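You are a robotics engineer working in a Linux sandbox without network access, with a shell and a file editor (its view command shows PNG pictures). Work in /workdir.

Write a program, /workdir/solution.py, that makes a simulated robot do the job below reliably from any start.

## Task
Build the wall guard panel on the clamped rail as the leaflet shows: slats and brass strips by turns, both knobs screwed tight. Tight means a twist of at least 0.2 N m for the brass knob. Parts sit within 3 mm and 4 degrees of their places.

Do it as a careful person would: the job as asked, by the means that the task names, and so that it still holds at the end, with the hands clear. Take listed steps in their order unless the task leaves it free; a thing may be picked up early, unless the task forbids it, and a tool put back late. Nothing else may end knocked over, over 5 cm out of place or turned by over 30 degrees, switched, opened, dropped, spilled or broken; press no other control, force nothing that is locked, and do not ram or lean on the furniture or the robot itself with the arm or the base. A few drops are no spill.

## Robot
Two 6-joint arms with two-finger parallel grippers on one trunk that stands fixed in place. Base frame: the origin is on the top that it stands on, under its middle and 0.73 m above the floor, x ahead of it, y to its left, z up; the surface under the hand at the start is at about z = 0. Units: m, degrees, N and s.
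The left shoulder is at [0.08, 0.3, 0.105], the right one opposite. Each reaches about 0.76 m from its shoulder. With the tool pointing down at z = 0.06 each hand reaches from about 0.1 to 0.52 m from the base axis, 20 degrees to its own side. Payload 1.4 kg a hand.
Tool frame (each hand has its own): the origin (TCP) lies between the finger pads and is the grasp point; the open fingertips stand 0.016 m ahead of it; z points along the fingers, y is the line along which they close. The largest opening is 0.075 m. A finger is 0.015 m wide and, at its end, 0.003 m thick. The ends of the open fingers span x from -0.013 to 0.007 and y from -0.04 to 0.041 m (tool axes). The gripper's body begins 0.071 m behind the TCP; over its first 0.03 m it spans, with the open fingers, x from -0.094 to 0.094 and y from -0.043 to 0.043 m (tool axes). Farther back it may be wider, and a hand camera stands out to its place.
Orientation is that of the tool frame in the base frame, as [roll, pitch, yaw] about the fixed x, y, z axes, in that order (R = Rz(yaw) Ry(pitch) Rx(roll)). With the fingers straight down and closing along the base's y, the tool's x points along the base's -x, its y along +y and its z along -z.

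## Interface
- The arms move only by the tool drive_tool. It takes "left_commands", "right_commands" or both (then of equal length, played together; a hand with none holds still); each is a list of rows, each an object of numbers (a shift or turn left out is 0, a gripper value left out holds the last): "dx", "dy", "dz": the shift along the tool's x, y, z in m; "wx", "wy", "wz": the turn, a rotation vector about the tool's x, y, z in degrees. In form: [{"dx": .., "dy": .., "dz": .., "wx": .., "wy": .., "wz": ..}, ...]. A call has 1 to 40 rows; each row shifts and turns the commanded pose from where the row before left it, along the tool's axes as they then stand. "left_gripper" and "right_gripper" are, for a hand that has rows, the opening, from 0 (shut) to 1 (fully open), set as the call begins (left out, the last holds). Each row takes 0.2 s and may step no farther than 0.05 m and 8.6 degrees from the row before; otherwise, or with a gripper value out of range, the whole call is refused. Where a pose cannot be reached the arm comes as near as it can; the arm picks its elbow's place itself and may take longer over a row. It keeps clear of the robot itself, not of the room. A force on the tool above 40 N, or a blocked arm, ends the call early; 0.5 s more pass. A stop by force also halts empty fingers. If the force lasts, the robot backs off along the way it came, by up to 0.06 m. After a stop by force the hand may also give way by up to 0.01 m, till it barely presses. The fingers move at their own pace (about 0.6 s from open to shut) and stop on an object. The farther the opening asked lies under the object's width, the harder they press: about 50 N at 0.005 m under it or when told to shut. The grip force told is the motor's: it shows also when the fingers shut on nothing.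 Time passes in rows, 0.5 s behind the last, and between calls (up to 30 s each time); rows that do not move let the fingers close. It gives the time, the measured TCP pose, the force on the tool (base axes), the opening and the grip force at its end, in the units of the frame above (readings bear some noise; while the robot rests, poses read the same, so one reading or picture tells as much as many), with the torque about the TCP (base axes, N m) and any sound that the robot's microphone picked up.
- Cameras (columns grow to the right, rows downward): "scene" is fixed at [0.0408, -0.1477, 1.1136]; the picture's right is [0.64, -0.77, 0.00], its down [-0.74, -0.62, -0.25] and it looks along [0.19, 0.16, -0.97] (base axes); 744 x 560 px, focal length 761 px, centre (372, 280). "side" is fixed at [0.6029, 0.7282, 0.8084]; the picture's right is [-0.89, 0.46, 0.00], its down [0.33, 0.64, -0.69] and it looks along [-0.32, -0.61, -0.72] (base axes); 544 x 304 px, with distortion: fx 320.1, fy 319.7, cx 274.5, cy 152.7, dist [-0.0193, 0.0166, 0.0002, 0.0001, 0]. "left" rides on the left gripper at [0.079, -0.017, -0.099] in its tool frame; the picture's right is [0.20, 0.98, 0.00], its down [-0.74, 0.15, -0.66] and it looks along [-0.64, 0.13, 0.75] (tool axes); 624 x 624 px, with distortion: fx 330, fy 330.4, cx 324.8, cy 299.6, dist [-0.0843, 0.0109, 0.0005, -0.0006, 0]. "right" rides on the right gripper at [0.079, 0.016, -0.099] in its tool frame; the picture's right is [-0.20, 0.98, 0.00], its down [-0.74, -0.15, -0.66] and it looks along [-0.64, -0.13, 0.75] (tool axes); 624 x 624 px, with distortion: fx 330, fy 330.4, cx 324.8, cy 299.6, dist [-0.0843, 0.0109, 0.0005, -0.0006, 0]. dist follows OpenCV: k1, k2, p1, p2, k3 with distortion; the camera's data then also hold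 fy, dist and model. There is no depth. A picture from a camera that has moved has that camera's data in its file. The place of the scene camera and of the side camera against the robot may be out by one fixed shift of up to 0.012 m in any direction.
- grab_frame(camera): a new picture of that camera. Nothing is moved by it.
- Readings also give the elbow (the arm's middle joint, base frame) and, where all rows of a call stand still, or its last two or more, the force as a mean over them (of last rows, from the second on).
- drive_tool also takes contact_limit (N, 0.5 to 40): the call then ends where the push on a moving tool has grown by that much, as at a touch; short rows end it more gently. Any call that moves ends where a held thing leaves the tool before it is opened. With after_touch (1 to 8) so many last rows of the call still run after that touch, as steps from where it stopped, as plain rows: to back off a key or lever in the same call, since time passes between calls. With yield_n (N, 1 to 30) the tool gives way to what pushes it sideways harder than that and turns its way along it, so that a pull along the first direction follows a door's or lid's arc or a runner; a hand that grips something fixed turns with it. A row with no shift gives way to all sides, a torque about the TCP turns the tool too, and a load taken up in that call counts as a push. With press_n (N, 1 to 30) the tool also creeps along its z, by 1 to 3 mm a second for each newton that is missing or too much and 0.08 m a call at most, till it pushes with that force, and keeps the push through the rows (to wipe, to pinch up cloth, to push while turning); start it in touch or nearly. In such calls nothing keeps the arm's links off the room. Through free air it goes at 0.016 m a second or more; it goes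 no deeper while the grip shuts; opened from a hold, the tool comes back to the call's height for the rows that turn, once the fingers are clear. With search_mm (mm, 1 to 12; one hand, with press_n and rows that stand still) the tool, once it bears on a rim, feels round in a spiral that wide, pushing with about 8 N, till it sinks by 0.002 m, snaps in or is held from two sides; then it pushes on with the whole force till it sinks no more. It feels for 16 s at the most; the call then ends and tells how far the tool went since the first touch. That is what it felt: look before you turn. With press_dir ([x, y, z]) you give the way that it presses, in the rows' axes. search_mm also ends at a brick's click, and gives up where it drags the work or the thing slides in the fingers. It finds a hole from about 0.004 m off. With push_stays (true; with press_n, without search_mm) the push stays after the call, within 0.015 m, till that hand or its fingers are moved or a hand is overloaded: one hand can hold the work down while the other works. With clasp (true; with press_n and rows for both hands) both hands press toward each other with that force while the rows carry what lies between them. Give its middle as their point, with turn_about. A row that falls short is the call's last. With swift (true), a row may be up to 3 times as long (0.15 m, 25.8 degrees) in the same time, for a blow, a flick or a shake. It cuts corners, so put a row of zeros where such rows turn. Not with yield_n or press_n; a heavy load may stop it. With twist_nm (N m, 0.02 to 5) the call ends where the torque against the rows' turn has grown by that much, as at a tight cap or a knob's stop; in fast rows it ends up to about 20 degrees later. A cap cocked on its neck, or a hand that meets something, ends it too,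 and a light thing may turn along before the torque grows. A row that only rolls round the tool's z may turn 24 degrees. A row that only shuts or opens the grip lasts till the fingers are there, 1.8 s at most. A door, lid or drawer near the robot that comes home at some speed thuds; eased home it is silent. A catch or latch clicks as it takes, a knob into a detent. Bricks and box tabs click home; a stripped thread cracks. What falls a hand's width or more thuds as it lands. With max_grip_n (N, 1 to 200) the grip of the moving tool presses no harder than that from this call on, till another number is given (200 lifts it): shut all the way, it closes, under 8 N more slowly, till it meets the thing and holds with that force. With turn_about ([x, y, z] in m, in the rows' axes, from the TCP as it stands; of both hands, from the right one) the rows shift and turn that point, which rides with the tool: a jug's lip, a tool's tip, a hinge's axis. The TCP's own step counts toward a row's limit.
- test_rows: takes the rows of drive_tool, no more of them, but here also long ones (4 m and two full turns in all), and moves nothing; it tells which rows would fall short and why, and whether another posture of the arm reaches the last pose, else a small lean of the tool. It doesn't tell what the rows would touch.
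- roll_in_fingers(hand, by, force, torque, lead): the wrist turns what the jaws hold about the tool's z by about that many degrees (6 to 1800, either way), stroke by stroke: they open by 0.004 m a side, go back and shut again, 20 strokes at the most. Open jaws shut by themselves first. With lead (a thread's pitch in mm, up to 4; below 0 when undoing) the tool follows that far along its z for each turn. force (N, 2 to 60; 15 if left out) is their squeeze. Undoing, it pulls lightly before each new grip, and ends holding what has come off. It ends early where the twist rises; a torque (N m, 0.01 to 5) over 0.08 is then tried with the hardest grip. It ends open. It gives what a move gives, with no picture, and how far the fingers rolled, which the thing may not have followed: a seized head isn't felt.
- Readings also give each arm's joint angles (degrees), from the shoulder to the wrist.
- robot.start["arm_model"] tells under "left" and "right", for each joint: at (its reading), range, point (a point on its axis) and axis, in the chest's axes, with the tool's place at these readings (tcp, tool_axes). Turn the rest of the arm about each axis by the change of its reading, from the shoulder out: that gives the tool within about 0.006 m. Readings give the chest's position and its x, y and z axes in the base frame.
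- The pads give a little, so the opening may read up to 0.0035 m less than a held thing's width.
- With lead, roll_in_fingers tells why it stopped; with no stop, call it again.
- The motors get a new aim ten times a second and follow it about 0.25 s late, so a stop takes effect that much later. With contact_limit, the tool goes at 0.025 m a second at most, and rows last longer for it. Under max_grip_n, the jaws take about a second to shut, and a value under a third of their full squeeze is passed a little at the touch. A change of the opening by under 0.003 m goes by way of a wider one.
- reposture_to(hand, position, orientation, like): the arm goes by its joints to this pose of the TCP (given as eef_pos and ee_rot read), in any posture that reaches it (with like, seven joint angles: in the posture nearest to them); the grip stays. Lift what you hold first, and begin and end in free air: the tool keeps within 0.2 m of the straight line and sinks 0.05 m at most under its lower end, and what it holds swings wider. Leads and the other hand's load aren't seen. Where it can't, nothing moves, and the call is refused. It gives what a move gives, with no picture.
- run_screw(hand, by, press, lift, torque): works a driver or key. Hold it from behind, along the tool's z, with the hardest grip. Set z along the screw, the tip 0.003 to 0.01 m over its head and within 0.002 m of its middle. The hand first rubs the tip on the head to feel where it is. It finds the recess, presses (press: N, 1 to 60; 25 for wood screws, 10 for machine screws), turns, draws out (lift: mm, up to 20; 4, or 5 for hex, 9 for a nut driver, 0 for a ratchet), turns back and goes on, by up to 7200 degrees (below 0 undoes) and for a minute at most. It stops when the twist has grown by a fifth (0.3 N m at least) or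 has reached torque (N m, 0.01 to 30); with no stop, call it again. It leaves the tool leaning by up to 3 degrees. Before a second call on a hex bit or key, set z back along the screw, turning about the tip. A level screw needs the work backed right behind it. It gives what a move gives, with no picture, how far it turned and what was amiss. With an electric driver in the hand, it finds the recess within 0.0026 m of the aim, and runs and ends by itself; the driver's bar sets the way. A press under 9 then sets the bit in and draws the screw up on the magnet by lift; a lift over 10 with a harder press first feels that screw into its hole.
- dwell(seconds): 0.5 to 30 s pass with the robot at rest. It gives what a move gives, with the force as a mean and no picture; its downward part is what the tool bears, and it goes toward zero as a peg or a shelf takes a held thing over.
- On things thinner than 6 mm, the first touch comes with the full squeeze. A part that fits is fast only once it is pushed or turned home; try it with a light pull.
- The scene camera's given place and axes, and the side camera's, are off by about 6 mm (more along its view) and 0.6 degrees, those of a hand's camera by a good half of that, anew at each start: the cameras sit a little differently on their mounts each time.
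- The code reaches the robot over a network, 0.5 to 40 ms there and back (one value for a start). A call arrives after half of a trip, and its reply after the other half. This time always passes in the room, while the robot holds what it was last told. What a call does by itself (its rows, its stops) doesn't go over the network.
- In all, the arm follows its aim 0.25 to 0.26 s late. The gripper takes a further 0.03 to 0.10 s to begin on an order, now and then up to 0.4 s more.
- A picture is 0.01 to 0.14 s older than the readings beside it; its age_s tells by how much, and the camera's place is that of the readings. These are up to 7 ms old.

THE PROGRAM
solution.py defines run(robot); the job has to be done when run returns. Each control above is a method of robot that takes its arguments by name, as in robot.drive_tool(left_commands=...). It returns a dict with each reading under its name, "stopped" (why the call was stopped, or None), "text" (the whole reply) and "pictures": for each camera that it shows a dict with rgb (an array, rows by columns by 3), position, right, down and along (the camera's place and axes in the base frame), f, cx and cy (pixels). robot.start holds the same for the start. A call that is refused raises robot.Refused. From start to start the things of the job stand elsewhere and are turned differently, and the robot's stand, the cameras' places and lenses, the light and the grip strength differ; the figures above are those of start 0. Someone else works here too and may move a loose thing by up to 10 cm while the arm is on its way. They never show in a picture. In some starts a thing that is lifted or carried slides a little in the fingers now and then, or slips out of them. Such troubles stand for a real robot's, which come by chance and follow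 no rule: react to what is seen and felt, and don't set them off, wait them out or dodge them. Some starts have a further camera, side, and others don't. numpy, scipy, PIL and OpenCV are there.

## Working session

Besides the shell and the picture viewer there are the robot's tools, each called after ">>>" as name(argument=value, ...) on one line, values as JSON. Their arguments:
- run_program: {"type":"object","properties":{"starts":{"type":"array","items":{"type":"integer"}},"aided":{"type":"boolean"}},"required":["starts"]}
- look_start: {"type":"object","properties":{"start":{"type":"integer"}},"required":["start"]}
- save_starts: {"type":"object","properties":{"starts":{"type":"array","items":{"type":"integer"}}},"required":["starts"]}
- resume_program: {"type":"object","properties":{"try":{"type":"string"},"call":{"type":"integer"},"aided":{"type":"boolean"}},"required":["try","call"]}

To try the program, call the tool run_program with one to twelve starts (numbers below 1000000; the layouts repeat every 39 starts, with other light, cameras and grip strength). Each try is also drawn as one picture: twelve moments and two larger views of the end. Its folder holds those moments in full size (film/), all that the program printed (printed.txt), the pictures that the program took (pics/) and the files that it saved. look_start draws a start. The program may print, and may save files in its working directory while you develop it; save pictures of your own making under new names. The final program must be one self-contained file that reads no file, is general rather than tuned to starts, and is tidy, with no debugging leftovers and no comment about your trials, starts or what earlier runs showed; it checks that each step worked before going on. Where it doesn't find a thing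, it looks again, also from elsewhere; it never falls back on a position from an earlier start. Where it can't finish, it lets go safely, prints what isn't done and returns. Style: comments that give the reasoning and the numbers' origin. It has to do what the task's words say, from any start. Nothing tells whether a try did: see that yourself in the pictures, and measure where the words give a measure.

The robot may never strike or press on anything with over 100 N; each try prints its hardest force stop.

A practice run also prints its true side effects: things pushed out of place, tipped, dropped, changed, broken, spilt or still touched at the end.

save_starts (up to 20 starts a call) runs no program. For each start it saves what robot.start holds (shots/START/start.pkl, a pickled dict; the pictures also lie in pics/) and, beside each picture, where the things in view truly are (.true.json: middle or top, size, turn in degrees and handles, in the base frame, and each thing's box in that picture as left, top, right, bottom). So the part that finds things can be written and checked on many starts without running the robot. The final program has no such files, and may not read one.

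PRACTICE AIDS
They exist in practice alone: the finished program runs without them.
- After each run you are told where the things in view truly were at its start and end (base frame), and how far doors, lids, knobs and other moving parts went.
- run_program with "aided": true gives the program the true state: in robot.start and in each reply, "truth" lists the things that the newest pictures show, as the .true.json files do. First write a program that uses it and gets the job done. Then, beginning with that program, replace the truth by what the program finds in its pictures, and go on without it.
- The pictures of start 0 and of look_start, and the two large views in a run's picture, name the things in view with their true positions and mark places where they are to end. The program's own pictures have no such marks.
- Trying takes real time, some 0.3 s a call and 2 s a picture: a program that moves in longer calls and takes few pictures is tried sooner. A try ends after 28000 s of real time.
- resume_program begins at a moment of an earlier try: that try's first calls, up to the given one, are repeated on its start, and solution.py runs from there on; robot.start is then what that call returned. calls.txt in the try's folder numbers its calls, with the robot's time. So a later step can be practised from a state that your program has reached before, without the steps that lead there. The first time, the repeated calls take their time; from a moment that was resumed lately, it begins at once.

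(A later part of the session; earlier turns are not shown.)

```bash
cd /workdir; cat src/10_base.py src/20_shapes.py src/40_arm.py
```

```text
"""Builds the wall guard panel on the clamped rail, in the leaflet's order: two stiles, slats and
brass strips by turns, the top rail, two knobs.

The fits are about a millimetre, while the arms' readings are off by millimetres and degrees. So
the program first calibrates arms and cameras on the clamped rail, finds the loose parts, and then
measures each part once more before it is taken, in the hand before it goes in, and in its place.
All measuring is one operation: shapes of known size are aligned with the edges in the pictures.

Units are m, rad, N and s. A pose is a 4 x 4 matrix; a small change of pose is a rotation vector
about the pose's own origin followed by a shift, both in the base's axes.
"""
from contextlib import suppress

import cv2
import numpy as np
from scipy import linalg, ndimage, sparse
from scipy.spatial import ConvexHull
from scipy.spatial.distance import cdist
from scipy.spatial.transform import Rotation

MM = 0.001
DEG = np.pi / 180
RANDOM = np.random.default_rng(0)


class Setback(Exception):
    """A step did not work out; the text says how."""


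class NoWay(Setback):
    """The arm has not moved, because it found no way."""


# ---------------------------------------------------------------------------------------- poses

def pose(axes, origin):
    """Pose(s) from rotation matrices and positions."""
    axes, origin = np.asarray(axes, float), np.asarray(origin, float)
    result = np.zeros(np.broadcast_shapes(axes.shape[:-2], origin.shape[:-1]) + (4, 4))
    result[..., :3, :3], result[..., :3, 3], result[..., 3, 3] = axes, origin, 1
    return result


def shift(x=0.0, y=0.0, z=0.0):
    return pose(np.eye(3), np.stack(np.broadcast_arrays(x, y, z), -1))


def spin(axis, angle):
    """Turn(s) about 'x', 'y' or 'z'."""
    i, j = {'x': (1, 2), 'y': (2, 0), 'z': (0, 1)}[axis]
    result = np.tile(np.eye(4), np.shape(angle) + (1, 1))
    result[..., i, i] = result[..., j, j] = np.cos(angle)
    result[..., j, i] = np.sin(angle)
    result[..., i, j] = -np.sin(angle)
    return result


def inv(T):
    axes = np.swapaxes(T[..., :3, :3], -1, -2)
    return pose(axes, -(axes @ T[..., :3, 3:])[..., 0])


def apply(T, points):
    """Points (n, 3) carried by pose(s) T."""
    return points @ np.swapaxes(T[..., :3, :3], -1, -2) + T[..., None, :3, 3]


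def nudge(T, change):
    change = np.asarray(change, float)
    return pose(Rotation.from_rotvec(change[..., :3]).as_matrix() @ T[..., :3, :3],
                T[..., :3, 3] + change[..., 3:])


def offset(T, start):
    """The change that leads from start to T."""
    turned = T[..., :3, :3] @ np.swapaxes(start[..., :3, :3], -1, -2)
    return np.concatenate([Rotation.from_matrix(turned).as_rotvec(), T[..., :3, 3] - start[..., :3, 3]], -1)


def between(start, end, step=5 * MM, angle=2 * DEG):
    """Poses on the straight way, the start left out."""
    change = offset(end, start)
    count = int(np.ceil(max(norm(change[3:]) / step, norm(change[:3]) / angle, 1)))
    return nudge(start, np.outer(np.arange(1, count + 1) / count, change))


def norm(vectors):
    return np.linalg.norm(vectors, axis=-1)


def unit(vectors):
    return vectors / norm(vectors)[..., None]


def grid(*axes):
    """All combinations of the values, one to a row."""
    return np.stack(np.meshgrid(*axes, indexing='ij'), -1).reshape(-1, len(axes))


def spread(turn, move):
    """Covariance of a change of pose from its standard deviations (one for all axes, or three)."""
    return np.diag(np.r_[np.broadcast_to(turn, 3), np.broadcast_to(move, 3)] ** 2)


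# --------------------------------------------------------------------------------------- shapes
# Sizes are those of the kit and its jig, measured from calibrated close-ups, and are given in mm.

PLAIN, TEAK, BRASS, TAN, HOLE, PAPER = range(6)
WARMTH = np.array([0, 2, 2, 1, 2, 0])       # how far each is from the table's grey towards orange


class Hull:
    """A convex piece of a shape."""

    def __init__(self, corners, material):
        hull = ConvexHull(np.asarray(corners) * MM)
        self.corners, self.material = hull.points[hull.vertices], material
        self.planes = hull.equations[np.unique(hull.equations.round(6) + 0.0, axis=0, return_index=True)[1]]
        on = np.abs(self.corners @ self.planes[:, :3].T + self.planes[:, 3]) < 1e-6
        i, j = np.nonzero(np.triu(on.astype(int) @ on.T >= 2, 1))
        self.edges = np.stack([self.corners[i], self.corners[j]], 1)

    def hit(self, origin, rays):
        """Where the rays enter (inf for a miss) and the normal there."""
        slope = rays @ self.planes[:, :3].T
        slope = np.where(np.abs(slope) < 1e-12, 1e-12, slope)
        reach = -(self.planes[:, :3] @ origin + self.planes[:, 3]) / slope
        entries = np.where(slope < 0, reach, -np.inf)
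        entry, leave = entries.max(1), np.where(slope > 0, reach, np.inf).min(1)
        return np.where((entry < leave) & (entry > 0), entry, np.inf), self.planes[entries.argmax(1), :3]

    def outline(self, origin):
        return self.edges


def block(x, y, z, material):
    return Hull(grid(x, y, z), material)


class Round:
    """An upright cylinder as a piece of a shape."""

    def __init__(self, x, y, radius, z, material):
        self.centre, self.radius, self.z = np.array([x, y]) * MM, radius * MM, np.array(z) * MM
        self.material = material
        self.corners = grid([x - radius, x + radius], [y - radius, y + radius], z) * MM
        # The rims as 16 chords, drawn 1.3 % wider so that on average they lie on the circle.
        ring = self.around(np.linspace(0, 2 * np.pi, 17), 1.013)
        self.rims = np.concatenate([np.stack([ring[:-1, k], ring[1:, k]], 1) for k in (0, 1)])

    def around(self, angles, scale=1.0):
        """Lines along the side, at these angles."""
        xy = self.centre + scale * self.radius * np.c_[np.cos(angles), np.sin(angles)]
        return np.stack([np.c_[xy, np.full(len(xy), z)] for z in self.z], 1)

    def hit(self, origin, rays):
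        start = origin[:2] - self.centre
        a, b = (rays[:, :2] ** 2).sum(1) + 1e-12, rays[:, :2] @ start
        root = np.sqrt(np.maximum(b * b - a * (start @ start - self.radius ** 2), 0))
        rise = np.where(np.abs(rays[:, 2]) < 1e-9, 1e-9, rays[:, 2])
        caps = (self.z - origin[2]) / rise[:, None]
        side, cap = (-b - root) / a, caps.min(1)
        entry = np.maximum(side, cap)
        normal = np.where((cap > side)[:, None], np.outer(-np.sign(rise), [0, 0, 1]),
                          np.c_[(start + side[:, None] * rays[:, :2]) / self.radius, 0 * rise])
        return np.where((entry < np.minimum((root - b) / a, caps.max(1))) & (entry > 0), entry, np.inf), normal

    def outline(self, origin):
        start = origin[:2] - self.centre
        if norm(start) < 1.05 * self.radius:
            return self.rims
        angles = np.arctan2(start[1], start[0]) + np.array([-1, 1]) * np.arccos(self.radius / norm(start))
        return np.concatenate([self.rims, self.around(angles)])


def box_distance(points, box):
    """Distance from a box that is given by its three ranges; negative inside."""
    beyond = np.maximum(box[..., 0] - points, points - box[..., 1])
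    return norm(np.maximum(beyond, 0)) + np.minimum(beyond.max(-1), 0)


class Kind:
    """A shape: the pieces that cameras see, and the boxes that the arms keep clear of."""

    def __init__(self, name, pieces, boxes=None):
        self.name, self.pieces, self.material = name, pieces, pieces[0].material
        corners = np.concatenate([piece.corners for piece in pieces])
        self.corners = grid(*zip(corners.min(0), corners.max(0)))
        self.boxes = np.array(boxes) * MM if boxes else np.stack([corners.min(0), corners.max(0)], 1)[None]
        self.box_corners = np.array([grid(*box) for box in self.boxes])
        self.half = self.boxes[0, :, 1]


class Body:
    """A thing in the room. A part counts as built in once it has been seen in its place."""

    def __init__(self, kind, T):
        self.kind, self.T, self.built, self.staged = kind, T, False, False

    def distance(self, points):
        local = apply(inv(self.T), points)
        return np.min([box_distance(local, box) for box in self.kind.boxes], 0)

    def doubt(self, sway, move):
        """Covariance of its pose when, about its own axes, its ends may sway and its middle move by so much."""
        levers = np.maximum(np.roll(self.kind.half, 1), np.roll(self.kind.half, 2))
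        if self.kind.half[0] > 0.1:     # a bar lies on one of its faces, so it is not free to roll
            levers[0] = levers[1]
        axes = linalg.block_diag(self.T[:3, :3], self.T[:3, :3])
        return axes @ spread(sway / levers, move) @ axes.T


def stile_pieces():
    """The groove, 8 deep and 11 wide, faces +x and is flared to 18 at both ends; the bore is 3 off centre."""
    cheeks = [Hull([[x, side * y, end * z] for x in (10, 17.8) for end in (1, -1)
                    for y, z in ((13.8, 75.8), (9, 75.8), (5.5, 70))], TEAK) for side in (1, -1)]
    bore = [Round(-3, 0, 4.7, (end * 75.8, end * 75.85), HOLE) for end in (1, -1)]
    return [block((-17.8, 10), (-13.8, 13.8), (-75.8, 75.8), TEAK)] + cheeks + bore


def jig_kind():
    """The clamped rail (along y, its middle on the table at the origin) and all that is fixed around it.
    What stands on the table seems to begin 1 mm above it, where its shadow ends."""
    pieces = [block((-20.6, 20.6), (-149.6, 149.6), (1, 22.2), TEAK), block((-133.4, -97.7), (-130, 130), (1, 5.6), TAN)]
    boxes = [((-21, 21), (-150, 150), (0, 22)), ((-133, -97), (-130, 130), (0, 6))]
    for side in (1, -1):
        def across(near, far):
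            return sorted((side * near, side * far))

        pieces += [Round(0, side * 128, 3.5, (22, 203), BRASS), block((-17, 17), across(144, 146.5), (22, 33), BRASS)]
        boxes += [((-4, 4), across(124, 132), (0, 204)),                # rod
                  ((-18, 18), across(104, 147), (0, 34)),               # socket
                  ((-45, 45), across(58, 82), (0, 3)),                  # clamps
                  ((-24, 24), across(58, 82), (0, 18)),
                  ((-119, -111), across(101, 109), (0, 24))]            # peg of the holder
        for other in (1, -1):
            rack = (other * 75 - 28.4, other * 75 - 11.8), across(192.5, 368.5)
            pieces += [block((other * 15, other * 16.5), across(104.3, 144), (22, 33.3), BRASS),
                       block((other * 23.4, other * 44), across(58, 82), (2.2, 2.5), PLAIN),
                       block(*rack, (1.6, 4.9), TAN)]
            boxes.append(rack + ((0, 13),))
    return Kind('clamped rail', pieces, boxes)


def bar(name, length, width, height, material, *holes):
    """Rounded corners make a bar look 0.3 mm slimmer on each side than it is."""
    half = np.array([length, width, height]) / 2
    return Kind(name, [block(*np.outer(half - 0.3, [-1, 1]), material), *holes], [np.outer(half, [-1, 1])])


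def furniture(name, *boxes):
    return Kind(name, [block(*box, PLAIN) for box in boxes], boxes)


JIG = jig_kind()
TABLE = furniture('table', ((-900, 900), (-900, 1500), (-99, 0)))
# From the rail's middle: the walls to the right and behind, and the things of the job to the left.
ROOM = furniture('room', ((-900, 900), (-900, -486), (0, 1500)), ((375, 900), (-900, 1500), (0, 1500)),
                 ((-110, 30), (468, 540), (0, 24)), ((-250, 340), (535, 1500), (0, 60)), ((140, 340), (640, 1500), (0, 300)))
PANEL = furniture('finished panel', ((-16, 16), (-150, 150), (0, 194)))
LEAFLET = furniture('leaflet', ((0, 60), (-330, 330), (0, 360)))
STILE = Kind('stile', stile_pieces())
SLAT = bar('slat', 228, 10, 18, TEAK)
STRIP = bar('brass strip', 228, 10, 12, BRASS)
RAIL = bar('top rail', 300, 32, 18, TEAK, *[Round(x, 0, 4.7, (end * 8.7, end * 8.75), HOLE)
                                            for x in (128, -128) for end in (1, -1)])
KNOB = Kind('knob', [Round(0, 0, 13, (-10, 4), BRASS), Round(0, 0, 8, (4, 10), BRASS)])
KIT = {STILE: 2, SLAT: 5, STRIP: 5, RAIL: 1, KNOB: 2}


def ball_chain(kind):
    """Balls (x, y, z, radius) that cover a part."""
    half = np.sort(kind.half)
    end = np.where(kind.half == half[2], half[2] - half[0] / 2, 0) * (half[2] > 0.05)
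    count = int(2 * norm(end) / half[1]) + 1
    return np.c_[np.linspace(-end, end, count), np.full(count, 1.05 * norm(half[:2]))]


# ----------------------------------------------------------------------------------------- arms
# Joints, alike for both arms: swing about z; shoulder, elbow and wrist pitch; wrist yaw; roll.
# Lengths and ranges are those of robot.start["arm_model"].

LOWEST = np.array([-148, -88, 2, -88, -88, -118]) * DEG
HIGHEST = np.array([148, 118, 175, 88, 88, 118]) * DEG
SHOULDER, UPPER_ARM, FOREARM, ELBOW_CRANK, WRIST = 0.02, 0.264, 0.245, 0.06, 0.074
TOOL = shift(0.044, 0, 0.1663)      # the grasp point from the wrist's centre: it is off the roll axis
FULL_OPENING = 0.075


def links(q):
    """Poses of upper arm, forearm, wrist and tool, from the arm's mount."""
    upper = spin('z', q[..., 0]) @ shift(SHOULDER) @ spin('y', q[..., 1])
    fore = upper @ shift(z=UPPER_ARM) @ spin('y', q[..., 2])
    wrist = fore @ shift(-ELBOW_CRANK, 0, FOREARM) @ spin('y', q[..., 3])
    tool = wrist @ shift(z=WRIST) @ spin('x', q[..., 4]) @ spin('z', q[..., 5]) @ TOOL
    return np.stack([upper, fore, wrist, tool], -3)


def joints(T):
    """Joint angles for tool poses seen from the mount (elbow up); nan where the arm is too short."""
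    centre = (T @ inv(TOOL))[..., :3, 3]
    swing = np.arctan2(centre[..., 1], centre[..., 0])
    axes = spin('z', -swing) @ T
    pitch = np.arctan2(axes[..., 0, 2], axes[..., 2, 2])
    out = np.hypot(centre[..., 0], centre[..., 1]) - SHOULDER - WRIST * np.sin(pitch)
    up = centre[..., 2] - WRIST * np.cos(pitch)
    fore = np.hypot(FOREARM, ELBOW_CRANK)
    cosine = (out ** 2 + up ** 2 - UPPER_ARM ** 2 - fore ** 2) / (2 * UPPER_ARM * fore)
    bend = np.arccos(np.where(np.abs(cosine) < 1, cosine, np.nan))
    shoulder = np.arctan2(out, up) - np.arctan2(fore * np.sin(bend), UPPER_ARM + fore * np.cos(bend))
    elbow = bend + np.arctan2(ELBOW_CRANK, FOREARM)
    return np.stack([swing, shoulder, elbow, (pitch - shoulder - elbow + np.pi) % (2 * np.pi) - np.pi,
                     -np.arcsin(np.clip(axes[..., 1, 2], -1, 1)), np.arctan2(axes[..., 1, 0], axes[..., 1, 1])], -1)


def sag(q):
    """What the joints give beyond their readings under the arm's weight: the shoulder and the wrist's yaw
    fall through their play, and the wrist bends. Torques (N m) are estimates from the links' sizes; play
    and give were measured with the hand cameras."""
    fore = q[..., 1] + q[..., 2]
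    hand = fore + q[..., 3]
    yaw = 0.48 * np.sin(q[..., 4]) * np.cos(hand)
    wrist = (1.07 + 0.48 * np.cos(q[..., 4])) * np.sin(hand) - 0.23 * np.cos(hand)
    elbow = wrist + 4.93 * np.sin(fore) - 1.44 * np.cos(fore)
    shoulder = elbow + 8.5 * np.sin(q[..., 1])
    return DEG * np.stack([0 * yaw, 0.3 * np.tanh(shoulder / 0.2) + 0.02 * shoulder, 0.02 * elbow, 0.2 * wrist,
                           0.1 * np.tanh(yaw / 0.05) + 0.2 * yaw, 0 * yaw], -1)


def leeway(q):
    """How far the joints are from their ends; the elbow also from the stretched arm (14 degrees)."""
    room = np.minimum(np.minimum(q - LOWEST, HIGHEST - q).min(-1), (q[..., 2] - 24 * DEG) / 2)
    return np.nan_to_num(room, nan=-1)


def row_of_balls(start, end, radius, count):
    return np.c_[np.linspace(start, end, count), np.full(count, radius)] * MM


def carry(T, balls):
    centres = apply(T, balls[:, :3])
    return np.concatenate([centres, np.broadcast_to(balls[:, 3:], centres.shape[:-1] + (1,))], -1)


def finger_balls():
    """One finger with its pad at y = 0: a wedge that widens and thickens towards the gripper's body."""
    rows = []
    for z, back, radius in ((13.5, -8, 2), (10, -10, 2), (5, -12, 2.5), (-1, -15, 3), (-8, -18, 4), (-17, -23, 5.5),
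                            (-28, -28, 7), (-42, -36, 9), (-60, -76, 13)):
        front = 9 - radius
        rows.append(row_of_balls((back, radius, z), (front, radius, z), radius, int((front - back) / 1.7 / radius) + 2))
    return np.concatenate(rows)


# The arm as balls (x, y, z, radius) in the frames of its links, drawn over pictures of it with some room.
ARM_BALLS = [row_of_balls((0, 0, 60), (0, 0, 264), 48, 6),
             np.r_[row_of_balls((0, 0, 0), (-55, 0, 45), 50, 3), row_of_balls((-60, 0, 90), (-60, 0, 245), 42, 5)],
             np.r_[row_of_balls((-55, 0, 20), (-55, 0, 74), 42, 3), row_of_balls((0, 0, 30), (0, 0, 74), 40, 2)]]
HAND_BALLS = np.concatenate([row_of_balls((x, -33, -81), (x, 33, -81), 12, 5) for x in (-8, -80)]
                            + [row_of_balls((-26, y, -83), (-62, y, -83), 14, 3) for y in (-31, 31)]
                            + [row_of_balls((-44, 0, -100), (-44, 0, -166), 36, 4)])
FINGER_BALLS = finger_balls()
# The robot's fixed parts, with the berth that the robot itself keeps from them (as test_rows tells).
COLUMN_BALLS = np.concatenate([row_of_balls((60, y, 30), (60, y, 105), 68, 3) for y in (300, -300)])
FEET = [Body(furniture('foot', ((-40, 40), (-104, 104), (0, 12)), ((-48, 48), (-92, 92), (0, 50))), shift(0.06, y))
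        for y in (0.3, -0.3)]
MAST_BALLS = np.r_[row_of_balls((0, 0, 0), (0, 0, 0), 64, 1), row_of_balls((0, 0, 50), (0, 0, 500), 39, 19)]


class HandCamera(Camera):
    """A camera on a gripper. Its errors are the whole arm's: of the arm's mount (6), of the joints' zeros (6)
    and of its own seat on the gripper (6)."""

    def __init__(self, name, picture, mount, tool):
        super().__init__(name, picture)
        self.mount, self.seat, self.sample = mount, inv(tool) @ self.given, picture
        self.errors = np.zeros(18)
        # Wrist zeros make up most of the data sheet's 2 to 6 degrees.
        self.doubt = linalg.block_diag(spread(0.8 * DEG, 8 * MM), spread(0.6 * DEG, 2.5 * DEG), spread(0.4 * DEG, 4 * MM))

    def scatter(self, slopes):
        """Play in the joints, most of it in those that no weight holds to one side."""
        play = slopes[:, 6:12] * np.array([0.13, 0.05, 0.05, 0.05, 0.08, 0.1]) * DEG
        return play @ play.T + spread(0.07 * DEG, 0.4 * MM)

    def true_seat(self, errors):
        return nudge(self.seat, errors[12:])

    def blank_view(self, hand):
        """A view that only serves to tell what would be shown past these balls (in the tool's frame)."""
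        view = View(self, self.sample)
        view.T = self.true_seat(self.errors)
        view.hide(hand)
        return view

    def locate(self, given, errors):
        q = joints(inv(self.mount) @ given @ inv(self.seat))
        return nudge(self.mount, errors[:6]) @ links(q + sag(q) + errors[6:12])[3] @ self.true_seat(errors)


class Arm:
    """One arm. Joint angles are always as read; poses are true ones, as far as the calibration goes."""

    FRICTION = np.array([0.11, 0.18, 0.17, 0.17, 0.2, 0.17]) * DEG      # how far a moving joint trails its aim

    def __init__(self, robot, name):
        self.robot, self.name, self.side = robot, name, 1 if name == 'left' else -1
        self.mount = shift(0.06, 0.3 * self.side, 0.105)
        self.read(robot.start)
        self.camera = HandCamera(name, robot.start['pictures'][name], self.mount, self.reading)
        self.aim = self.reading         # the pose that the motors were last told
        self.load = None                # the part in the fingers
        self.hold = np.eye(4)           # its pose in the tool's frame
        self.droop = np.zeros(6)        # what the aim must lead the joints by against the weight
        self.drag = np.zeros(6)         # which way each joint last moved, from -1 to 1

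    def read(self, reply):
        angles = Rotation.from_euler('xyz', reply[self.name + '_ee_rot'], degrees=True)
        self.locate(pose(angles.as_matrix(), reply[self.name + '_eef_pos']))
        self.opening, self.joint_readings = reply[self.name + '_grip_width'], reply[self.name + '_joint angles']
        self.reply = reply

    def locate(self, reading):
        self.reading, self.q = reading, joints(inv(self.mount) @ reading)

    def links(self, q):
        return nudge(self.mount, self.camera.errors[:6]) @ links(q + sag(q) + self.camera.errors[6:12])

    def tool(self, q=None):
        return self.links(self.q if q is None else q)[..., 3, :, :]

    def solve(self, T):
        q = joints(inv(nudge(self.mount, self.camera.errors[:6])) @ T) - self.camera.errors[6:12]
        return q - sag(q)

    def mirror(self, degrees):
        """A posture that is given for the left arm."""
        return np.array(degrees) * DEG * [self.side, 1, 1, 1, self.side, self.side]

    def hand(self, T, opening):
        """Balls that cover the gripper at the tool's pose(s): both fingers, its body, and the camera on its stalk."""
        middle = (86, -18 * self.side, -110)        # of the camera's housing, a cube of 20 mm
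        balls = np.r_[FINGER_BALLS, FINGER_BALLS * [1, -1, 1, 1], HAND_BALLS,
                      row_of_balls((-5, 0, -120), middle, 7, 9), row_of_balls(middle, middle, 17, 1)]
        apart = np.repeat([0.5, -0.5, 0], [len(FINGER_BALLS), len(FINGER_BALLS), len(HAND_BALLS) + 10])
        balls = carry(T, balls)
        balls[..., :3] += (np.asarray(opening)[..., None] * T[..., :3, 1])[..., None, :] * apart[:, None]
        return balls

    def balls(self, q=None, opening=None):
        """Balls that cover the whole arm, from the shoulder out."""
        frames = self.links(self.q if q is None else q)
        return np.concatenate([carry(frames[..., k, :, :], balls) for k, balls in enumerate(ARM_BALLS)]
                              + [self.hand(frames[..., 3, :, :], self.opening if opening is None else opening)], -2)

    def drive(self, aims, **options):
        """Sends the motors through these joint angles, one row each. Returns why it stopped short, or None."""
        poses = self.mount @ links(np.clip(aims, LOWEST + 0.2 * DEG, HIGHEST - 0.2 * DEG))[:, 3]
        for first in range(0, len(poses), 40):
            batch = poses[first:first + 40]
            changes = offset(inv(np.r_[[self.aim], batch[:-1]]) @ batch, np.eye(4)) / [DEG, DEG, DEG, 1, 1, 1]
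            rows = [dict(zip(('wx', 'wy', 'wz', 'dx', 'dy', 'dz'), change.tolist())) for change in changes]
            reply = self.robot.drive_tool(**{self.name + '_commands': rows}, **options)
            self.read(reply)
            self.aim = self.reading if reply['stopped'] else batch[-1]
            if reply['stopped']:
                return reply['stopped']
            if 'out of reach' in reply['text']:
                self.relax()
                return 'the robot keeps it off its own body'
        return None

    def relax(self):
        """Makes the present pose the aim. Rows count from the aim, so it has to be known, even where the robot
        has changed it to keep clear of itself."""
        self.aim, self.droop = self.reading, np.zeros(6)
        with suppress(self.robot.Refused):
            self.read(self.robot.reposture_to(hand=self.name, position=self.aim[:3, 3].tolist(), like=self.joint_readings,
                                              orientation=Rotation.from_matrix(self.aim[:3, :3]).as_euler('xyz', degrees=True).tolist()))

    def aimed(self):
        return joints(inv(self.mount) @ self.aim)

    def follow(self, way, speed, free=True):
        """Goes through these joint angles with the tool at that speed (m/s) at most. The aim leads each joint by
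        its friction and its droop. After a free move, what is still amiss is put down to the droop."""
        way = np.r_[[self.q], way]
        fine = np.concatenate([way[:1]] + [np.linspace(a, b, int(np.abs(b - a).max() / (0.5 * DEG)) + 2)[1:]
                                           for a, b in zip(way, way[1:])])
        aims = [self.aimed()]
        for before, q in zip(fine, fine[1:]):
            self.drag = np.clip(self.drag + (q - before) / (0.3 * DEG), -1, 1)
            aims.append(q + self.droop + self.FRICTION * self.drag)
        aims = np.array(aims)
        poses = links(aims)[:, 3]
        change = offset(poses[1:], poses[:-1])
        turn = np.maximum(norm(change[:, :3]), np.abs(np.diff(aims, axis=0)).max(1))
        length = np.r_[0, np.cumsum(np.maximum(norm(change[:, 3:]), 0.2 * turn) + 1e-9)]
        # The arm trembles the more the faster it goes, so the last rows shrink to a creep. A row lasts
        # 0.2 s and may turn 8.6 degrees.
        stride = min(0.2 * speed, 0.2 * 8 * DEG)
        left = np.r_[0, np.cumsum(np.minimum(stride, 0.15 * MM * 1.7 ** np.minimum(np.arange(2000), 20)))]
        left = left[:max(np.searchsorted(left, length[-1]), 3) + 1]
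        ticks = length[-1] * (1 - left[-2::-1] / left[-1])
        stopped = self.drive(np.stack([np.interp(ticks, length, angles) for angles in aims.T], 1))
        if stopped:
            raise Setback(f'the {self.name} arm was stopped: {stopped}')
        if free:
            self.droop = self.droop + 0.5 * (way[-1] - self.q)
            if np.abs(self.droop).max() > 2.2 * DEG:        # twice what weight explains
                note('RELAX', self.droop[:3] / DEG * MM, self.droop[3:] / DEG * MM)
                self.relax()

    def glide(self, poses, speed=0.06, free=True):
        """Takes the tool through these poses on straight lines. Returns how far it ends from the last."""
        poses = [self.tool()] + list(poses)
        way = self.solve(np.concatenate([between(a, b) for a, b in zip(poses, poses[1:])]))
        if leeway(way).min() < -2 * DEG:
            raise NoWay(f'the {self.name} arm cannot reach that far')
        self.follow(way, speed, free)
        return offset(self.tool(), poses[-1])

    def home_in(self, T, across, height, points=np.zeros((1, 3))):
        """Repeats a free move until these points of the tool's frame are so near to where the pose T puts them."""
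        for _ in range(6):
            self.glide([T])
            miss = apply(self.tool(), points) - apply(T, points)
            if norm(miss / [across, across, height]).max() < 1:
                return
        if norm(miss).max() > 6 * MM:
            raise Setback(f'something holds the {self.name} arm back')

    def grip(self, opening, force=200):
        """Sets the fingers; the arm's aim stays."""
        reply = self.robot.drive_tool(**{self.name + '_commands': [{'dx': 0.0}] * 2, self.name + '_gripper': opening / FULL_OPENING},
                                      max_grip_n=force)
        self.read(reply)
        if reply['stopped']:
            self.aim = self.reading
```

```bash
cd /workdir; cat src/50_space.py src/55_plan.py
```

```text
# ----------------------------------------------------------------------------------- free space

FAR = 0.03      # gaps wider than this are all the same
ARM_COUNT, FINGER_COUNT = sum(map(len, ARM_BALLS)), 2 * len(FINGER_BALLS)
SEEN_BY_ITSELF = slice(ARM_COUNT, -10)      # the balls of an arm that can show in its own camera


def bulky(balls):
    """An arm's balls with the berth that the robot keeps between its two arms."""
    balls = balls.copy()
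    balls[..., 3] += np.where(np.arange(balls.shape[-2]) < ARM_COUNT, 14, 5) * MM
    return balls


def gaps_around(balls, bodies, others=()):
    """How far each of the balls is from the nearest of the bodies and of the other balls."""
    flat = balls.reshape(-1, 4)
    gaps = np.full(len(flat), FAR)
    low, high = ((flat[:, :3] + side * (flat[:, 3:] + FAR)).T.copy() for side in (-1, 1))
    lowest, highest = low.min(1, initial=9), high.max(1, initial=-9)

    def near(corners):
        start, end = corners.min(0), corners.max(0)
        if (start > highest).any() or (end < lowest).any():
            return ()
        i = np.nonzero((low[2] < end[2]) & (low[1] < end[1]) & (high[1] > start[1]))[0]
        return i[(low[0, i] < end[0]) & (high[0, i] > start[0]) & (high[2, i] > start[2])]

    for body in bodies:
        for box, corners in zip(body.kind.boxes, apply(body.T, body.kind.box_corners)):
            if len(i := near(corners)):
                local = (flat[i, :3] - body.T[:3, 3]) @ body.T[:3, :3]
                gaps[i] = np.minimum(gaps[i], box_distance(local, box) - flat[i, 3])
    for first in range(0, len(others), 19):
        some = others[first:first + 19]
        if len(i := near(np.r_[some[:, :3] - some[:, 3:], some[:, :3] + some[:, 3:]])):
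            gaps[i] = np.minimum(gaps[i], (cdist(flat[i, :3], some[:, :3]) - some[:, 3]).min(1) - flat[i, 3])
    return gaps.reshape(balls.shape[:-1])


class Space:
    """What one arm has to keep clear of: these bodies and balls, and the robot's own fixed parts."""

    def __init__(self, arm, bodies, balls=np.zeros((0, 4))):
        self.arm, self.bodies, self.balls = arm, bodies + FEET, np.r_[MAST_BALLS, balls]

    def clearance(self, q, opening, carried=np.zeros((0, 4))):
        """The least gap around the arm and the balls that it carries (in the tool's frame), in each posture.
        The fingers may come closer to things than the rest, whose shape is known less well."""
        balls = self.arm.balls(q, opening)
        balls[..., :ARM_COUNT, 3] += 3 * MM
        balls[..., ARM_COUNT + FINGER_COUNT:, 3] += 3 * MM
        balls = np.concatenate([balls, carry(self.arm.tool(q), carried)], -2)
        hand, upper = balls[..., ARM_COUNT::2, :], balls[..., :len(ARM_BALLS[0]):2, :]
        own = norm(hand[..., None, :3] - upper[..., None, :, :3]) - hand[..., 3:] - upper[..., None, :, 3]
        return np.min([gaps_around(balls, self.bodies, self.balls).min(-1), own.min((-1, -2)) - 6 * MM,
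                       gaps_around(hand, [], COLUMN_BALLS).min(-1)], 0)

    def way(self, goal, opening, carried=np.zeros((0, 4))):
        """Postures to pass on the way to the goal, with as wide a berth as can be had; None if there is no way."""
        ends = np.array([self.arm.q, goal])
        tips, gaps = self.arm.tool(ends)[:, :3, 3], self.clearance(ends, opening, carried)
        for berth, tries in ((25 * MM, 60), (14 * MM, 150), (7 * MM, 400)):
            def free(a, b):
                # No point of the arm moves more than about 10 mm from one check to the next.
                q = np.linspace(a, b, int(np.abs(b - a) @ [0.5, 0.45, 0.4, 0.25, 0.2, 0.15] / 0.012) + 2)
                # Near the two ends, the berth need be no wider than it is there.
                away = norm(self.arm.tool(q)[:, None, :3, 3] - tips)
                needed = np.minimum(berth, (gaps - 1.5 * MM + 6 * berth * away).min(1))
                return all((self.clearance(q[some], opening, carried) > needed[some]).all()
                           for some in (slice(len(q) % 6 // 2, None, 6), slice(None)))

            way = connect(*ends, free, tries)
            if way is not None:
                return way[1:]
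        return None


def random_postures(count):
    """Postures with the hand somewhere over the bench."""
    return RANDOM.uniform(np.array([-110, -65, 32, -70, -80, -112]) * DEG, np.array([110, 70, 150, 84, 80, 112]) * DEG,
                          (count, 6))


def connect(start, goal, free, tries):
    """Grows trees of free straight moves from both ends until they meet (RRT-Connect), then cuts corners."""
    if free(start, goal):
        return [start, goal]
    trees = [[start]], [[goal]]         # each branch is the whole way from its root
    for k in range(tries):
        near, far = trees[k % 2], trees[1 - k % 2]
        toward = random_postures(1)[0]
        if k % 4 < 2:                   # most ways lead up and over
            toward = 0.25 * toward + 0.75 * np.r_[near[0][0][0], np.array([-30, 85, 60]) * DEG, near[0][0][4:]]
        branch = min(near, key=lambda way: norm(way[-1] - toward))
        step = branch[-1] + (toward - branch[-1]) * min(1, RANDOM.uniform(10, 50) * DEG / norm(toward - branch[-1]))
        if not free(branch[-1], step):
            continue
        near.append(branch + [step])
        other = min(far, key=lambda way: norm(way[-1] - step))
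        if free(step, other[-1]):
            way = near[-1] + other[::-1] if k % 2 == 0 else other + near[-1][::-1]
            short = [0]
            while short[-1] < len(way) - 1:
                short.append(next(j for j in range(len(way) - 1, short[-1], -1)
                                  if j == short[-1] + 1 or free(way[short[-1]], way[j])))
            return [way[j] for j in short]
    return None


# ------------------------------------------------------------------------------ grasps and routes

ROD, ROD_TOP, FOOT, STILE_TOP, RAIL_TOP = 0.128, 0.2035, 0.023, 0.175, 0.193
GROOVE = 0.115                          # from the rail's middle to the bottom of a groove
PAD = grid(np.linspace(-9, 7, 5), [0], np.linspace(-9, 15, 9)) * MM      # points on a pad, in the tool's frame
NARROWEST = 1.2 * MM                    # gaps for the fingers; the arms hit their aim to about 0.7 mm
HALF_TURNS = [np.eye(4)] + [spin(axis, np.pi) for axis in 'xyz']


class Grasps:
    """All ways to take a kind of part across two of its faces: the tool's poses in the part's frame, the
    width between the pads, and a cost that grows as the hold gets weaker."""

    def __init__(self, kind, along, depths, weight):
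        long = 2 if kind is KNOB else kind.half.argmax()
        axis, sides = np.eye(3)[long], np.delete(np.eye(3), long, 0)
        angle, lean, place, depth = grid(np.arange(0, 360, 15 if kind is KNOB else 90) * DEG,
                                         np.arange(0, 360, 5) * DEG, np.array(along) * MM, np.array(depths) * MM).T
        y = np.c_[np.cos(angle), np.sin(angle)] @ sides
        z = np.cos(lean)[:, None] * np.cross(axis, y) + np.sin(lean)[:, None] * axis
        # Depth is how far the fingertips, 16 mm ahead of the grasp point, pass the part's axis.
        self.poses = pose(np.stack([np.cross(y, z), y, z], -1), np.outer(place, axis)) @ shift(MM, 0, depth - 0.016)
        self.directions = np.arange(len(y)) // (len(along) * len(depths))
        self.widths = np.full(len(y), 2 * kind.half[0]) if kind is KNOB else 2 * np.abs(y) @ kind.half
        pads = apply(self.poses, PAD)
        if kind is KNOB:                # the pads touch it along a line, below its dome
            touching = 3 * ((norm(pads[..., :2]) < 3 * MM) & (np.abs(pads[..., 2] + 3 * MM) < 7 * MM)).mean(1)
        else:
            touching = (np.abs(pads) < kind.half).all(-1).mean(1)
        self.costs = 3 * (1 - np.minimum(touching, 0.7)) + weight * np.abs(place) + np.where(touching < 0.18, np.inf, 0)


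# The farther from its middle a part is held, the more its weight twists it in the fingers; brass is heavy.
GRASPS = {STILE: Grasps(STILE, range(-60, 61, 15), (8, 12, 16), 12),
          SLAT: Grasps(SLAT, range(-80, 81, 8), (1, 3, 5, 7), 12),
          STRIP: Grasps(STRIP, range(-72, 73, 6), (-1.5, 0, 1.5, 3.5, 6), 40),
          RAIL: Grasps(RAIL, range(-70, 71, 10), (3, 5, 7), 20),
          KNOB: Grasps(KNOB, (-6, -4, -2, 0), (3, 6), 0)}


class Route:
    """How a part is put down: its poses from the first, in free air, to the last, where it rests. Marks are the
    points of it that have to hit a hole, and gates the numbers of the poses at which one after the other is in.
    It may be let go at any of the last few (slack) poses."""

    def __init__(self, poses, marks=((0, 0, 0),), gates=(), slack=1, builds=True):
        self.poses, self.marks = np.array(poses), np.array(marks, float)
        self.gates, self.slack, self.builds = gates, slack, builds

    def miss(self, T, number):
        """How far each mark of a part at T is from where that pose of the route puts it."""
        return apply(T, self.marks) - apply(self.poses[number], self.marks)

    def guides(self, T):
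        """Whether a part at T is past the last gate, so that it can only go straight up or down."""
        return bool(self.builds and norm(self.miss(T, -1)[:, :2]).max() < 5 * MM and norm(offset(T, self.poses[-1])[:3]) < 15 * DEG
                    and self.miss(T, self.gates[-1])[:, 2].max() < 6 * MM)

    def seats(self, T):
        """Whether it is in its place, with some room to the 3 mm and 4 degrees that are asked for."""
        change = offset(T, self.poses[-1])
        return norm(change[3:]) < 2.8 * MM and norm(change[:3]) < 4 * DEG and self.miss(T, -1)[:, 2].max() < 2.5 * MM


def stile_routes(jig, side):
    """Straight down the rod, the groove facing inward; a stile is the same either way up."""
    over_rod = jig.T @ shift(0, side * ROD) @ spin('z', -side * np.pi / 2) @ shift(3 * MM, 0, STILE.half[2])
    heights = np.r_[ROD_TOP + 8 * MM, np.linspace(ROD_TOP - 12 * MM, FOOT, 5)]
    return [Route(over_rod @ shift(z=heights) @ flip, apply(flip, np.array([[-3 * MM, 0, -STILE.half[2]]])), [1])
            for flip in HALF_TURNS[:2]]


# Where the hand cannot go all the way down, a bar slides the rest. It would take 78 mm of slant to leave a groove.
SLIDES = np.array([48, 40, 32, 24, 18, 13, 9, 6, 3, 0]) * MM


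def bar_routes(jig, kind, height, side):
    """A bar is only 2 mm shorter than the grooves are apart. So one end goes in first, with the bar 4.5 mm short
    of that groove's bottom; it is then pushed up to the bottom, which gives the other end all of the play."""
    def end_at(short, z, slope):
        return (jig.T @ shift(0, side * (GROOVE - short), z) @ spin('z', side * np.pi / 2) @ spin('y', slope)
                @ shift(-kind.half[0], 0, kind.half[2]))

    inside = max(STILE_TOP - 8 * MM, height + 8 * MM)       # in the flare, with room for a finger below the bar
    entry = [end_at(4.5 * MM, STILE_TOP + 5 * MM, 3 * DEG), end_at(4.5 * MM, inside, 3 * DEG),
             end_at(-0.5 * MM, inside, 3 * DEG), end_at(0, inside, 0)]
    lifts = np.r_[np.linspace(inside - height, SLIDES[0], 3)[:-1], SLIDES].clip(0, inside - height)
    poses = np.array(entry + [end_at(MM, height + lift, 0) for lift in lifts])
    ends = np.array([[1, 0, -1], [-1, 0, -1]]) * kind.half
    return [Route(poses @ flip, apply(flip, ends), [3], len(SLIDES)) for flip in HALF_TURNS]


def rail_routes(jig, side):
    """One hole after the other: the first rod then holds its end while the second hole is lined up."""
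    def hole_at(z, slope):
        return (jig.T @ shift(0, side * ROD, z) @ spin('z', side * np.pi / 2) @ spin('y', slope)
                @ shift(-ROD, 0, RAIL.half[2]))

    poses = np.array([hole_at(ROD_TOP + 6 * MM, 3 * DEG), hole_at(ROD_TOP - 8 * MM, 3 * DEG),
                      hole_at(ROD_TOP - 9 * MM, 0), hole_at(STILE_TOP, 0)])
    holes = np.array([[ROD, 0, -RAIL.half[2]], [-ROD, 0, -RAIL.half[2]]])
    return [Route(poses @ flip, apply(flip, holes), [1, 2]) for flip in HALF_TURNS]


STROKE = 80 * DEG


def knob_routes(jig, side):
    """Onto the rod's tip, then down it while it is turned clockwise by one stroke."""
    on_rod = jig.T @ shift(0, side * ROD, KNOB.half[2])
    poses = shift(z=[ROD_TOP + 6 * MM, ROD_TOP, ROD_TOP, RAIL_TOP, RAIL_TOP]) @ spin('z', np.array([0, 0, -1, -0.5, 0]) * STROKE)
    return [Route(on_rod @ spin('z', turn) @ poses, [[0, 0, -KNOB.half[2]]]) for turn in np.arange(0, 360, 15) * DEG]


def pick_poses(T):
    """The tool on its way in, at the part, and lifted."""
    return np.stack([T @ shift(z=-0.045), T @ shift(z=-0.02), T, shift(z=0.02) @ T, shift(z=0.045) @ T], -3)


class Plan:
    """One arm takes one part with one grasp along one route, and lets go at the route's pose number last."""

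    def __init__(self, cost, arm, part, index, spare, route, last):
        self.cost, self.arm, self.part, self.index, self.route, self.last = cost, arm, part, index, route, last
        self.grasp, self.width = GRASPS[part.kind].poses[index], GRASPS[part.kind].widths[index]
        self.opening = self.width + 2 * spare

    def postures(self):
        return self.arm.solve(np.r_[pick_poses(self.part.T @ self.grasp), self.route.poses[:self.last + 1] @ self.grasp])


def batches(values, size=100):
    return [values[first:first + size] for first in range(0, len(values), size)]


def squeeze(gap):
    """Cost of a narrow gap."""
    return np.where(gap > NARROWEST, 2 * np.maximum(1 - gap / (5 * MM), 0) ** 2 + 0.5 * np.maximum(1 - gap / 0.015, 0), np.inf)


class Planner:
    """What it costs one arm to handle one kind of part. Grasps are given by their numbers. Costs that come
    from the joints are quick to work out, those from the gaps around the arm are slow."""

    SPARES = np.array([8, 4]) * MM      # how far each open finger stands off the part

    def __init__(self, space, kind):
        self.space, self.arm, self.kind, self.grasps = space, space.arm, kind, GRASPS[kind]
        self.firm = np.nonzero(np.isfinite(self.grasps.costs))[0]
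        self.corners = np.r_[HAND_BALLS[[0, 4, 5, 9]], self.arm.hand(np.eye(4), 0)[-1:]]
        self.on_table = self.firm[self.above_table(rests(kind)[:, None] @ self.grasps.poses[self.firm]).any(0)]

    def strain(self, tools):
        """Cost of passing these poses near a joint's end, where little is left for corrections."""
        room = leeway(self.arm.solve(tools)).min(-1)
        return np.where(room > 2.5 * DEG, 2 * np.maximum(1 - room / (12 * DEG), 0) ** 2, np.inf)

    def above_table(self, tools):
        """Whether the hand comes from above or from the side, and keeps off the table."""
        outer = np.r_[self.corners + [0, 0, 0, 3 * MM], FINGER_BALLS[FINGER_BALLS[:, 2] > 0] * [1, 0, 1, 1]]
        heights = tools[..., 2, :3] @ outer[:, :3].T + tools[..., 2, 3:] - outer[:, 3]
        return (tools[..., 2, 2] < 0.1) & (heights > NARROWEST).all(-1)

    def pick_strain(self, T, some):
        """Strain of taking the part from T, or of setting it down there."""
        tools = T @ self.grasps.poses[some]
        possible = self.above_table(tools)
        possible[possible] = leeway(self.arm.solve(tools[possible])) > 0
        costs = np.full(possible.shape, np.inf)
        costs[possible] = self.strain(pick_poses(tools[possible]))
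        return costs

    def pick_squeeze(self, T, some):
        """Cost of the gaps there, for each of the spares."""
        q, widths = self.arm.solve(pick_poses(T @ self.grasps.poses[some])), self.grasps.widths[some, None]
        return np.stack([0.7 * k + squeeze(self.space.clearance(q, widths + 2 * spare).min(1))
                         for k, spare in enumerate(self.SPARES)], 1)

    def route_strain(self, routes, some):
        """Strain along each of the routes (rows), as far as the hand has to go."""
        costs = np.full((len(routes), len(some)), np.inf)
        loose = [body for body in self.space.bodies if body.kind in KIT and not body.built]
        for row, route in zip(costs, routes):
            if gaps_around(carry(route.poses, ball_chain(self.kind)), loose).min() > 0:
                near = np.nonzero(leeway(self.arm.solve(route.poses[0] @ self.grasps.poses[some])) > 0)[0]
                tools = route.poses[:len(route.poses) - route.slack + 1] @ self.grasps.poses[some[near], None]
                clear = gaps_around(carry(tools, self.corners), self.space.bodies).min((1, 2), initial=1) > 4 * MM
                row[near[clear]] = self.strain(tools[clear])
        return costs

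    def route_squeeze(self, routes, some):
        """Cost of the gaps and of the part's slide, for each place to let go at; one route for each grasp."""
        poses = np.array([route.poses for route in routes])
        q = self.arm.solve(poses @ self.grasps.poses[some, None])
        gaps = np.where(leeway(q) > 2.5 * DEG, self.space.clearance(np.nan_to_num(q), self.grasps.widths[some, None] + 3 * MM), 0)
        slides = poses[..., 2, 3] - poses[:, -1:, 2, 3]
        return (squeeze(np.minimum.accumulate(gaps, 1)) + 100 * slides)[:, -routes[0].slack:]

    def plan(self, part, routes, bound):
        """The cheapest plan to bring the part along one of the routes, if one is below the bound."""
        taking = self.grasps.costs[self.firm] + self.pick_strain(part.T, self.firm)
        usable, best = self.firm[taking < bound], None
        quick = taking[taking < bound] + self.route_strain(routes, usable)
        order = np.argsort(quick, None)[:3000]
        picking = np.full((len(usable), len(self.SPARES)), np.nan)
        # From the cheapest on, until the rest cannot win.
        for first in range(0, len(order), 50):
            numbers, some = np.unravel_index(order[first:first + 50], quick.shape)
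            if quick[numbers[0], some[0]] >= bound:
                break
            new = np.unique(some[np.isnan(picking[some, 0])])
            picking[new] = self.pick_squeeze(part.T, usable[new])
            costs = quick[numbers, some] + picking[some].min(1)
            costs, some, numbers = (a[costs < bound] for a in (costs, some, numbers))
            if len(costs):
                totals = costs[:, None] + self.route_squeeze([routes[k] for k in numbers], usable[some])
                if totals.min() < bound:
                    bound, (i, j) = totals.min(), np.unravel_index(totals.argmin(), totals.shape)
                    route = routes[numbers[i]]
                    best = Plan(bound, self.arm, part, usable[some[i]], self.SPARES[picking[some[i]].argmin()],
                                route, len(route.poses) - route.slack + j)
        return best

    def assort(self, some, costs):
        """(self, grasps, costs) for a few hundred of the usable grasps: the best from each direction in turn."""
        some, costs = some[np.isfinite(costs)], costs[np.isfinite(costs)]
        direction = self.grasps.directions[some]
        order = np.lexsort([costs + RANDOM.exponential(0.3, len(some)), direction])
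        rank = np.arange(len(order)) - np.searchsorted(direction[order], direction[order])
        chosen = order[np.argsort(rank, kind='stable')[:400]]
        return self, some[chosen], costs[chosen]

    def takers(self, T):
        """Grasps that take the part from T and can set it down on the table."""
        some = self.on_table
        costs = self.grasps.costs[some] + self.pick_strain(T, some)
        for few in batches(np.nonzero(np.isfinite(costs))[0]):
            costs[few] += self.pick_squeeze(T, some[few]).min(1)
        return self.assort(some, costs)

    def placers(self, routes):
        """Grasps that can take the part from the table, and bring it along one of the routes."""
        some = self.on_table
        costs = self.grasps.costs[some] + self.route_strain(routes, some)
        numbers, costs = costs.argmin(0), costs.min(0)
        for few in batches(np.nonzero(np.isfinite(costs))[0]):
            costs[few] += self.route_squeeze([routes[k] for k in numbers[few]], some[few]).min(1)
        return self.assort(some, costs)

    def holders(self):
        """Grasps that can take the part from the table."""
        return self.assort(self.on_table, self.grasps.costs[self.on_table])


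def rests(kind):
    """The ways in which the kind can rest on the table."""
    turns = {STILE: HALF_TURNS[:2] + list(spin('y', 90 * DEG) @ spin('z', np.arange(4) * 90 * DEG)),
             RAIL: HALF_TURNS[:2], KNOB: HALF_TURNS[:1]}.get(kind) or spin('x', np.arange(4) * 90 * DEG)
    return np.array([shift(z=-apply(turn, kind.box_corners[0])[:, 2].min()) @ turn for turn in turns])


def free_places(space, kind, jig):
    """Poses in which the part can rest on the bare table, well apart from everything."""
    x, y, turn = RANDOM.uniform([0.1, jig.T[1, 3] - 0.42, 0], [jig.T[0, 3] + 0.1, jig.T[1, 3] + 0.42, 2 * np.pi], (40000, 3)).T
    poses = shift(x, y) @ spin('z', turn) @ RANDOM.choice(rests(kind), len(x))
    others = [body for body in space.bodies if body.kind is not TABLE]
    gaps = gaps_around(carry(poses, ball_chain(kind)), others, np.r_[MAST_BALLS, COLUMN_BALLS]).min(1)
    return poses[gaps > 0.012][:1500]


def staging_plan(part, jig, takers, placers, bound):
    """The cheapest plan to set the part down at a place from which it can be taken better. Takers and placers
    are, for either leg, (planner, grasps, costs) of each arm; the plan's cost is that of both legs."""
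    places = free_places(placers[0][0].space, part.kind, jig)
    legs = [[(planner, some, costs + np.concatenate([planner.pick_strain(few[:, None], some) for few in batches(places)]))
             for planner, some, costs in leg] for leg in (takers, placers)]
    quick, best = sum(np.min([costs.min(1, initial=np.inf) for _, _, costs in leg], 0) for leg in legs), None
    for k in np.argsort(quick)[:150]:
        if quick[k] >= bound:
            break
        winners = []
        for leg in legs:
            options = [(np.inf, None, None)]
            for planner, some, costs in leg:
                top = np.argsort(costs[k])[:min(12, np.isfinite(costs[k]).sum())]
                options += zip(costs[k, top] + planner.pick_squeeze(places[k], some[top]).min(1), [planner] * 12, some[top])
            winners.append(min(options, key=lambda option: option[0]))
        (first, planner, index), (second, _, _) = winners
        if first + second < bound:
            bound, spare = first + second, planner.SPARES[planner.pick_squeeze(part.T, [index]).argmin()]
            best = Plan(bound, planner.arm, part, index, spare, Route(shift(z=[0.04, 0.005, 0]) @ places[k], builds=False), 2)
    return best
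```

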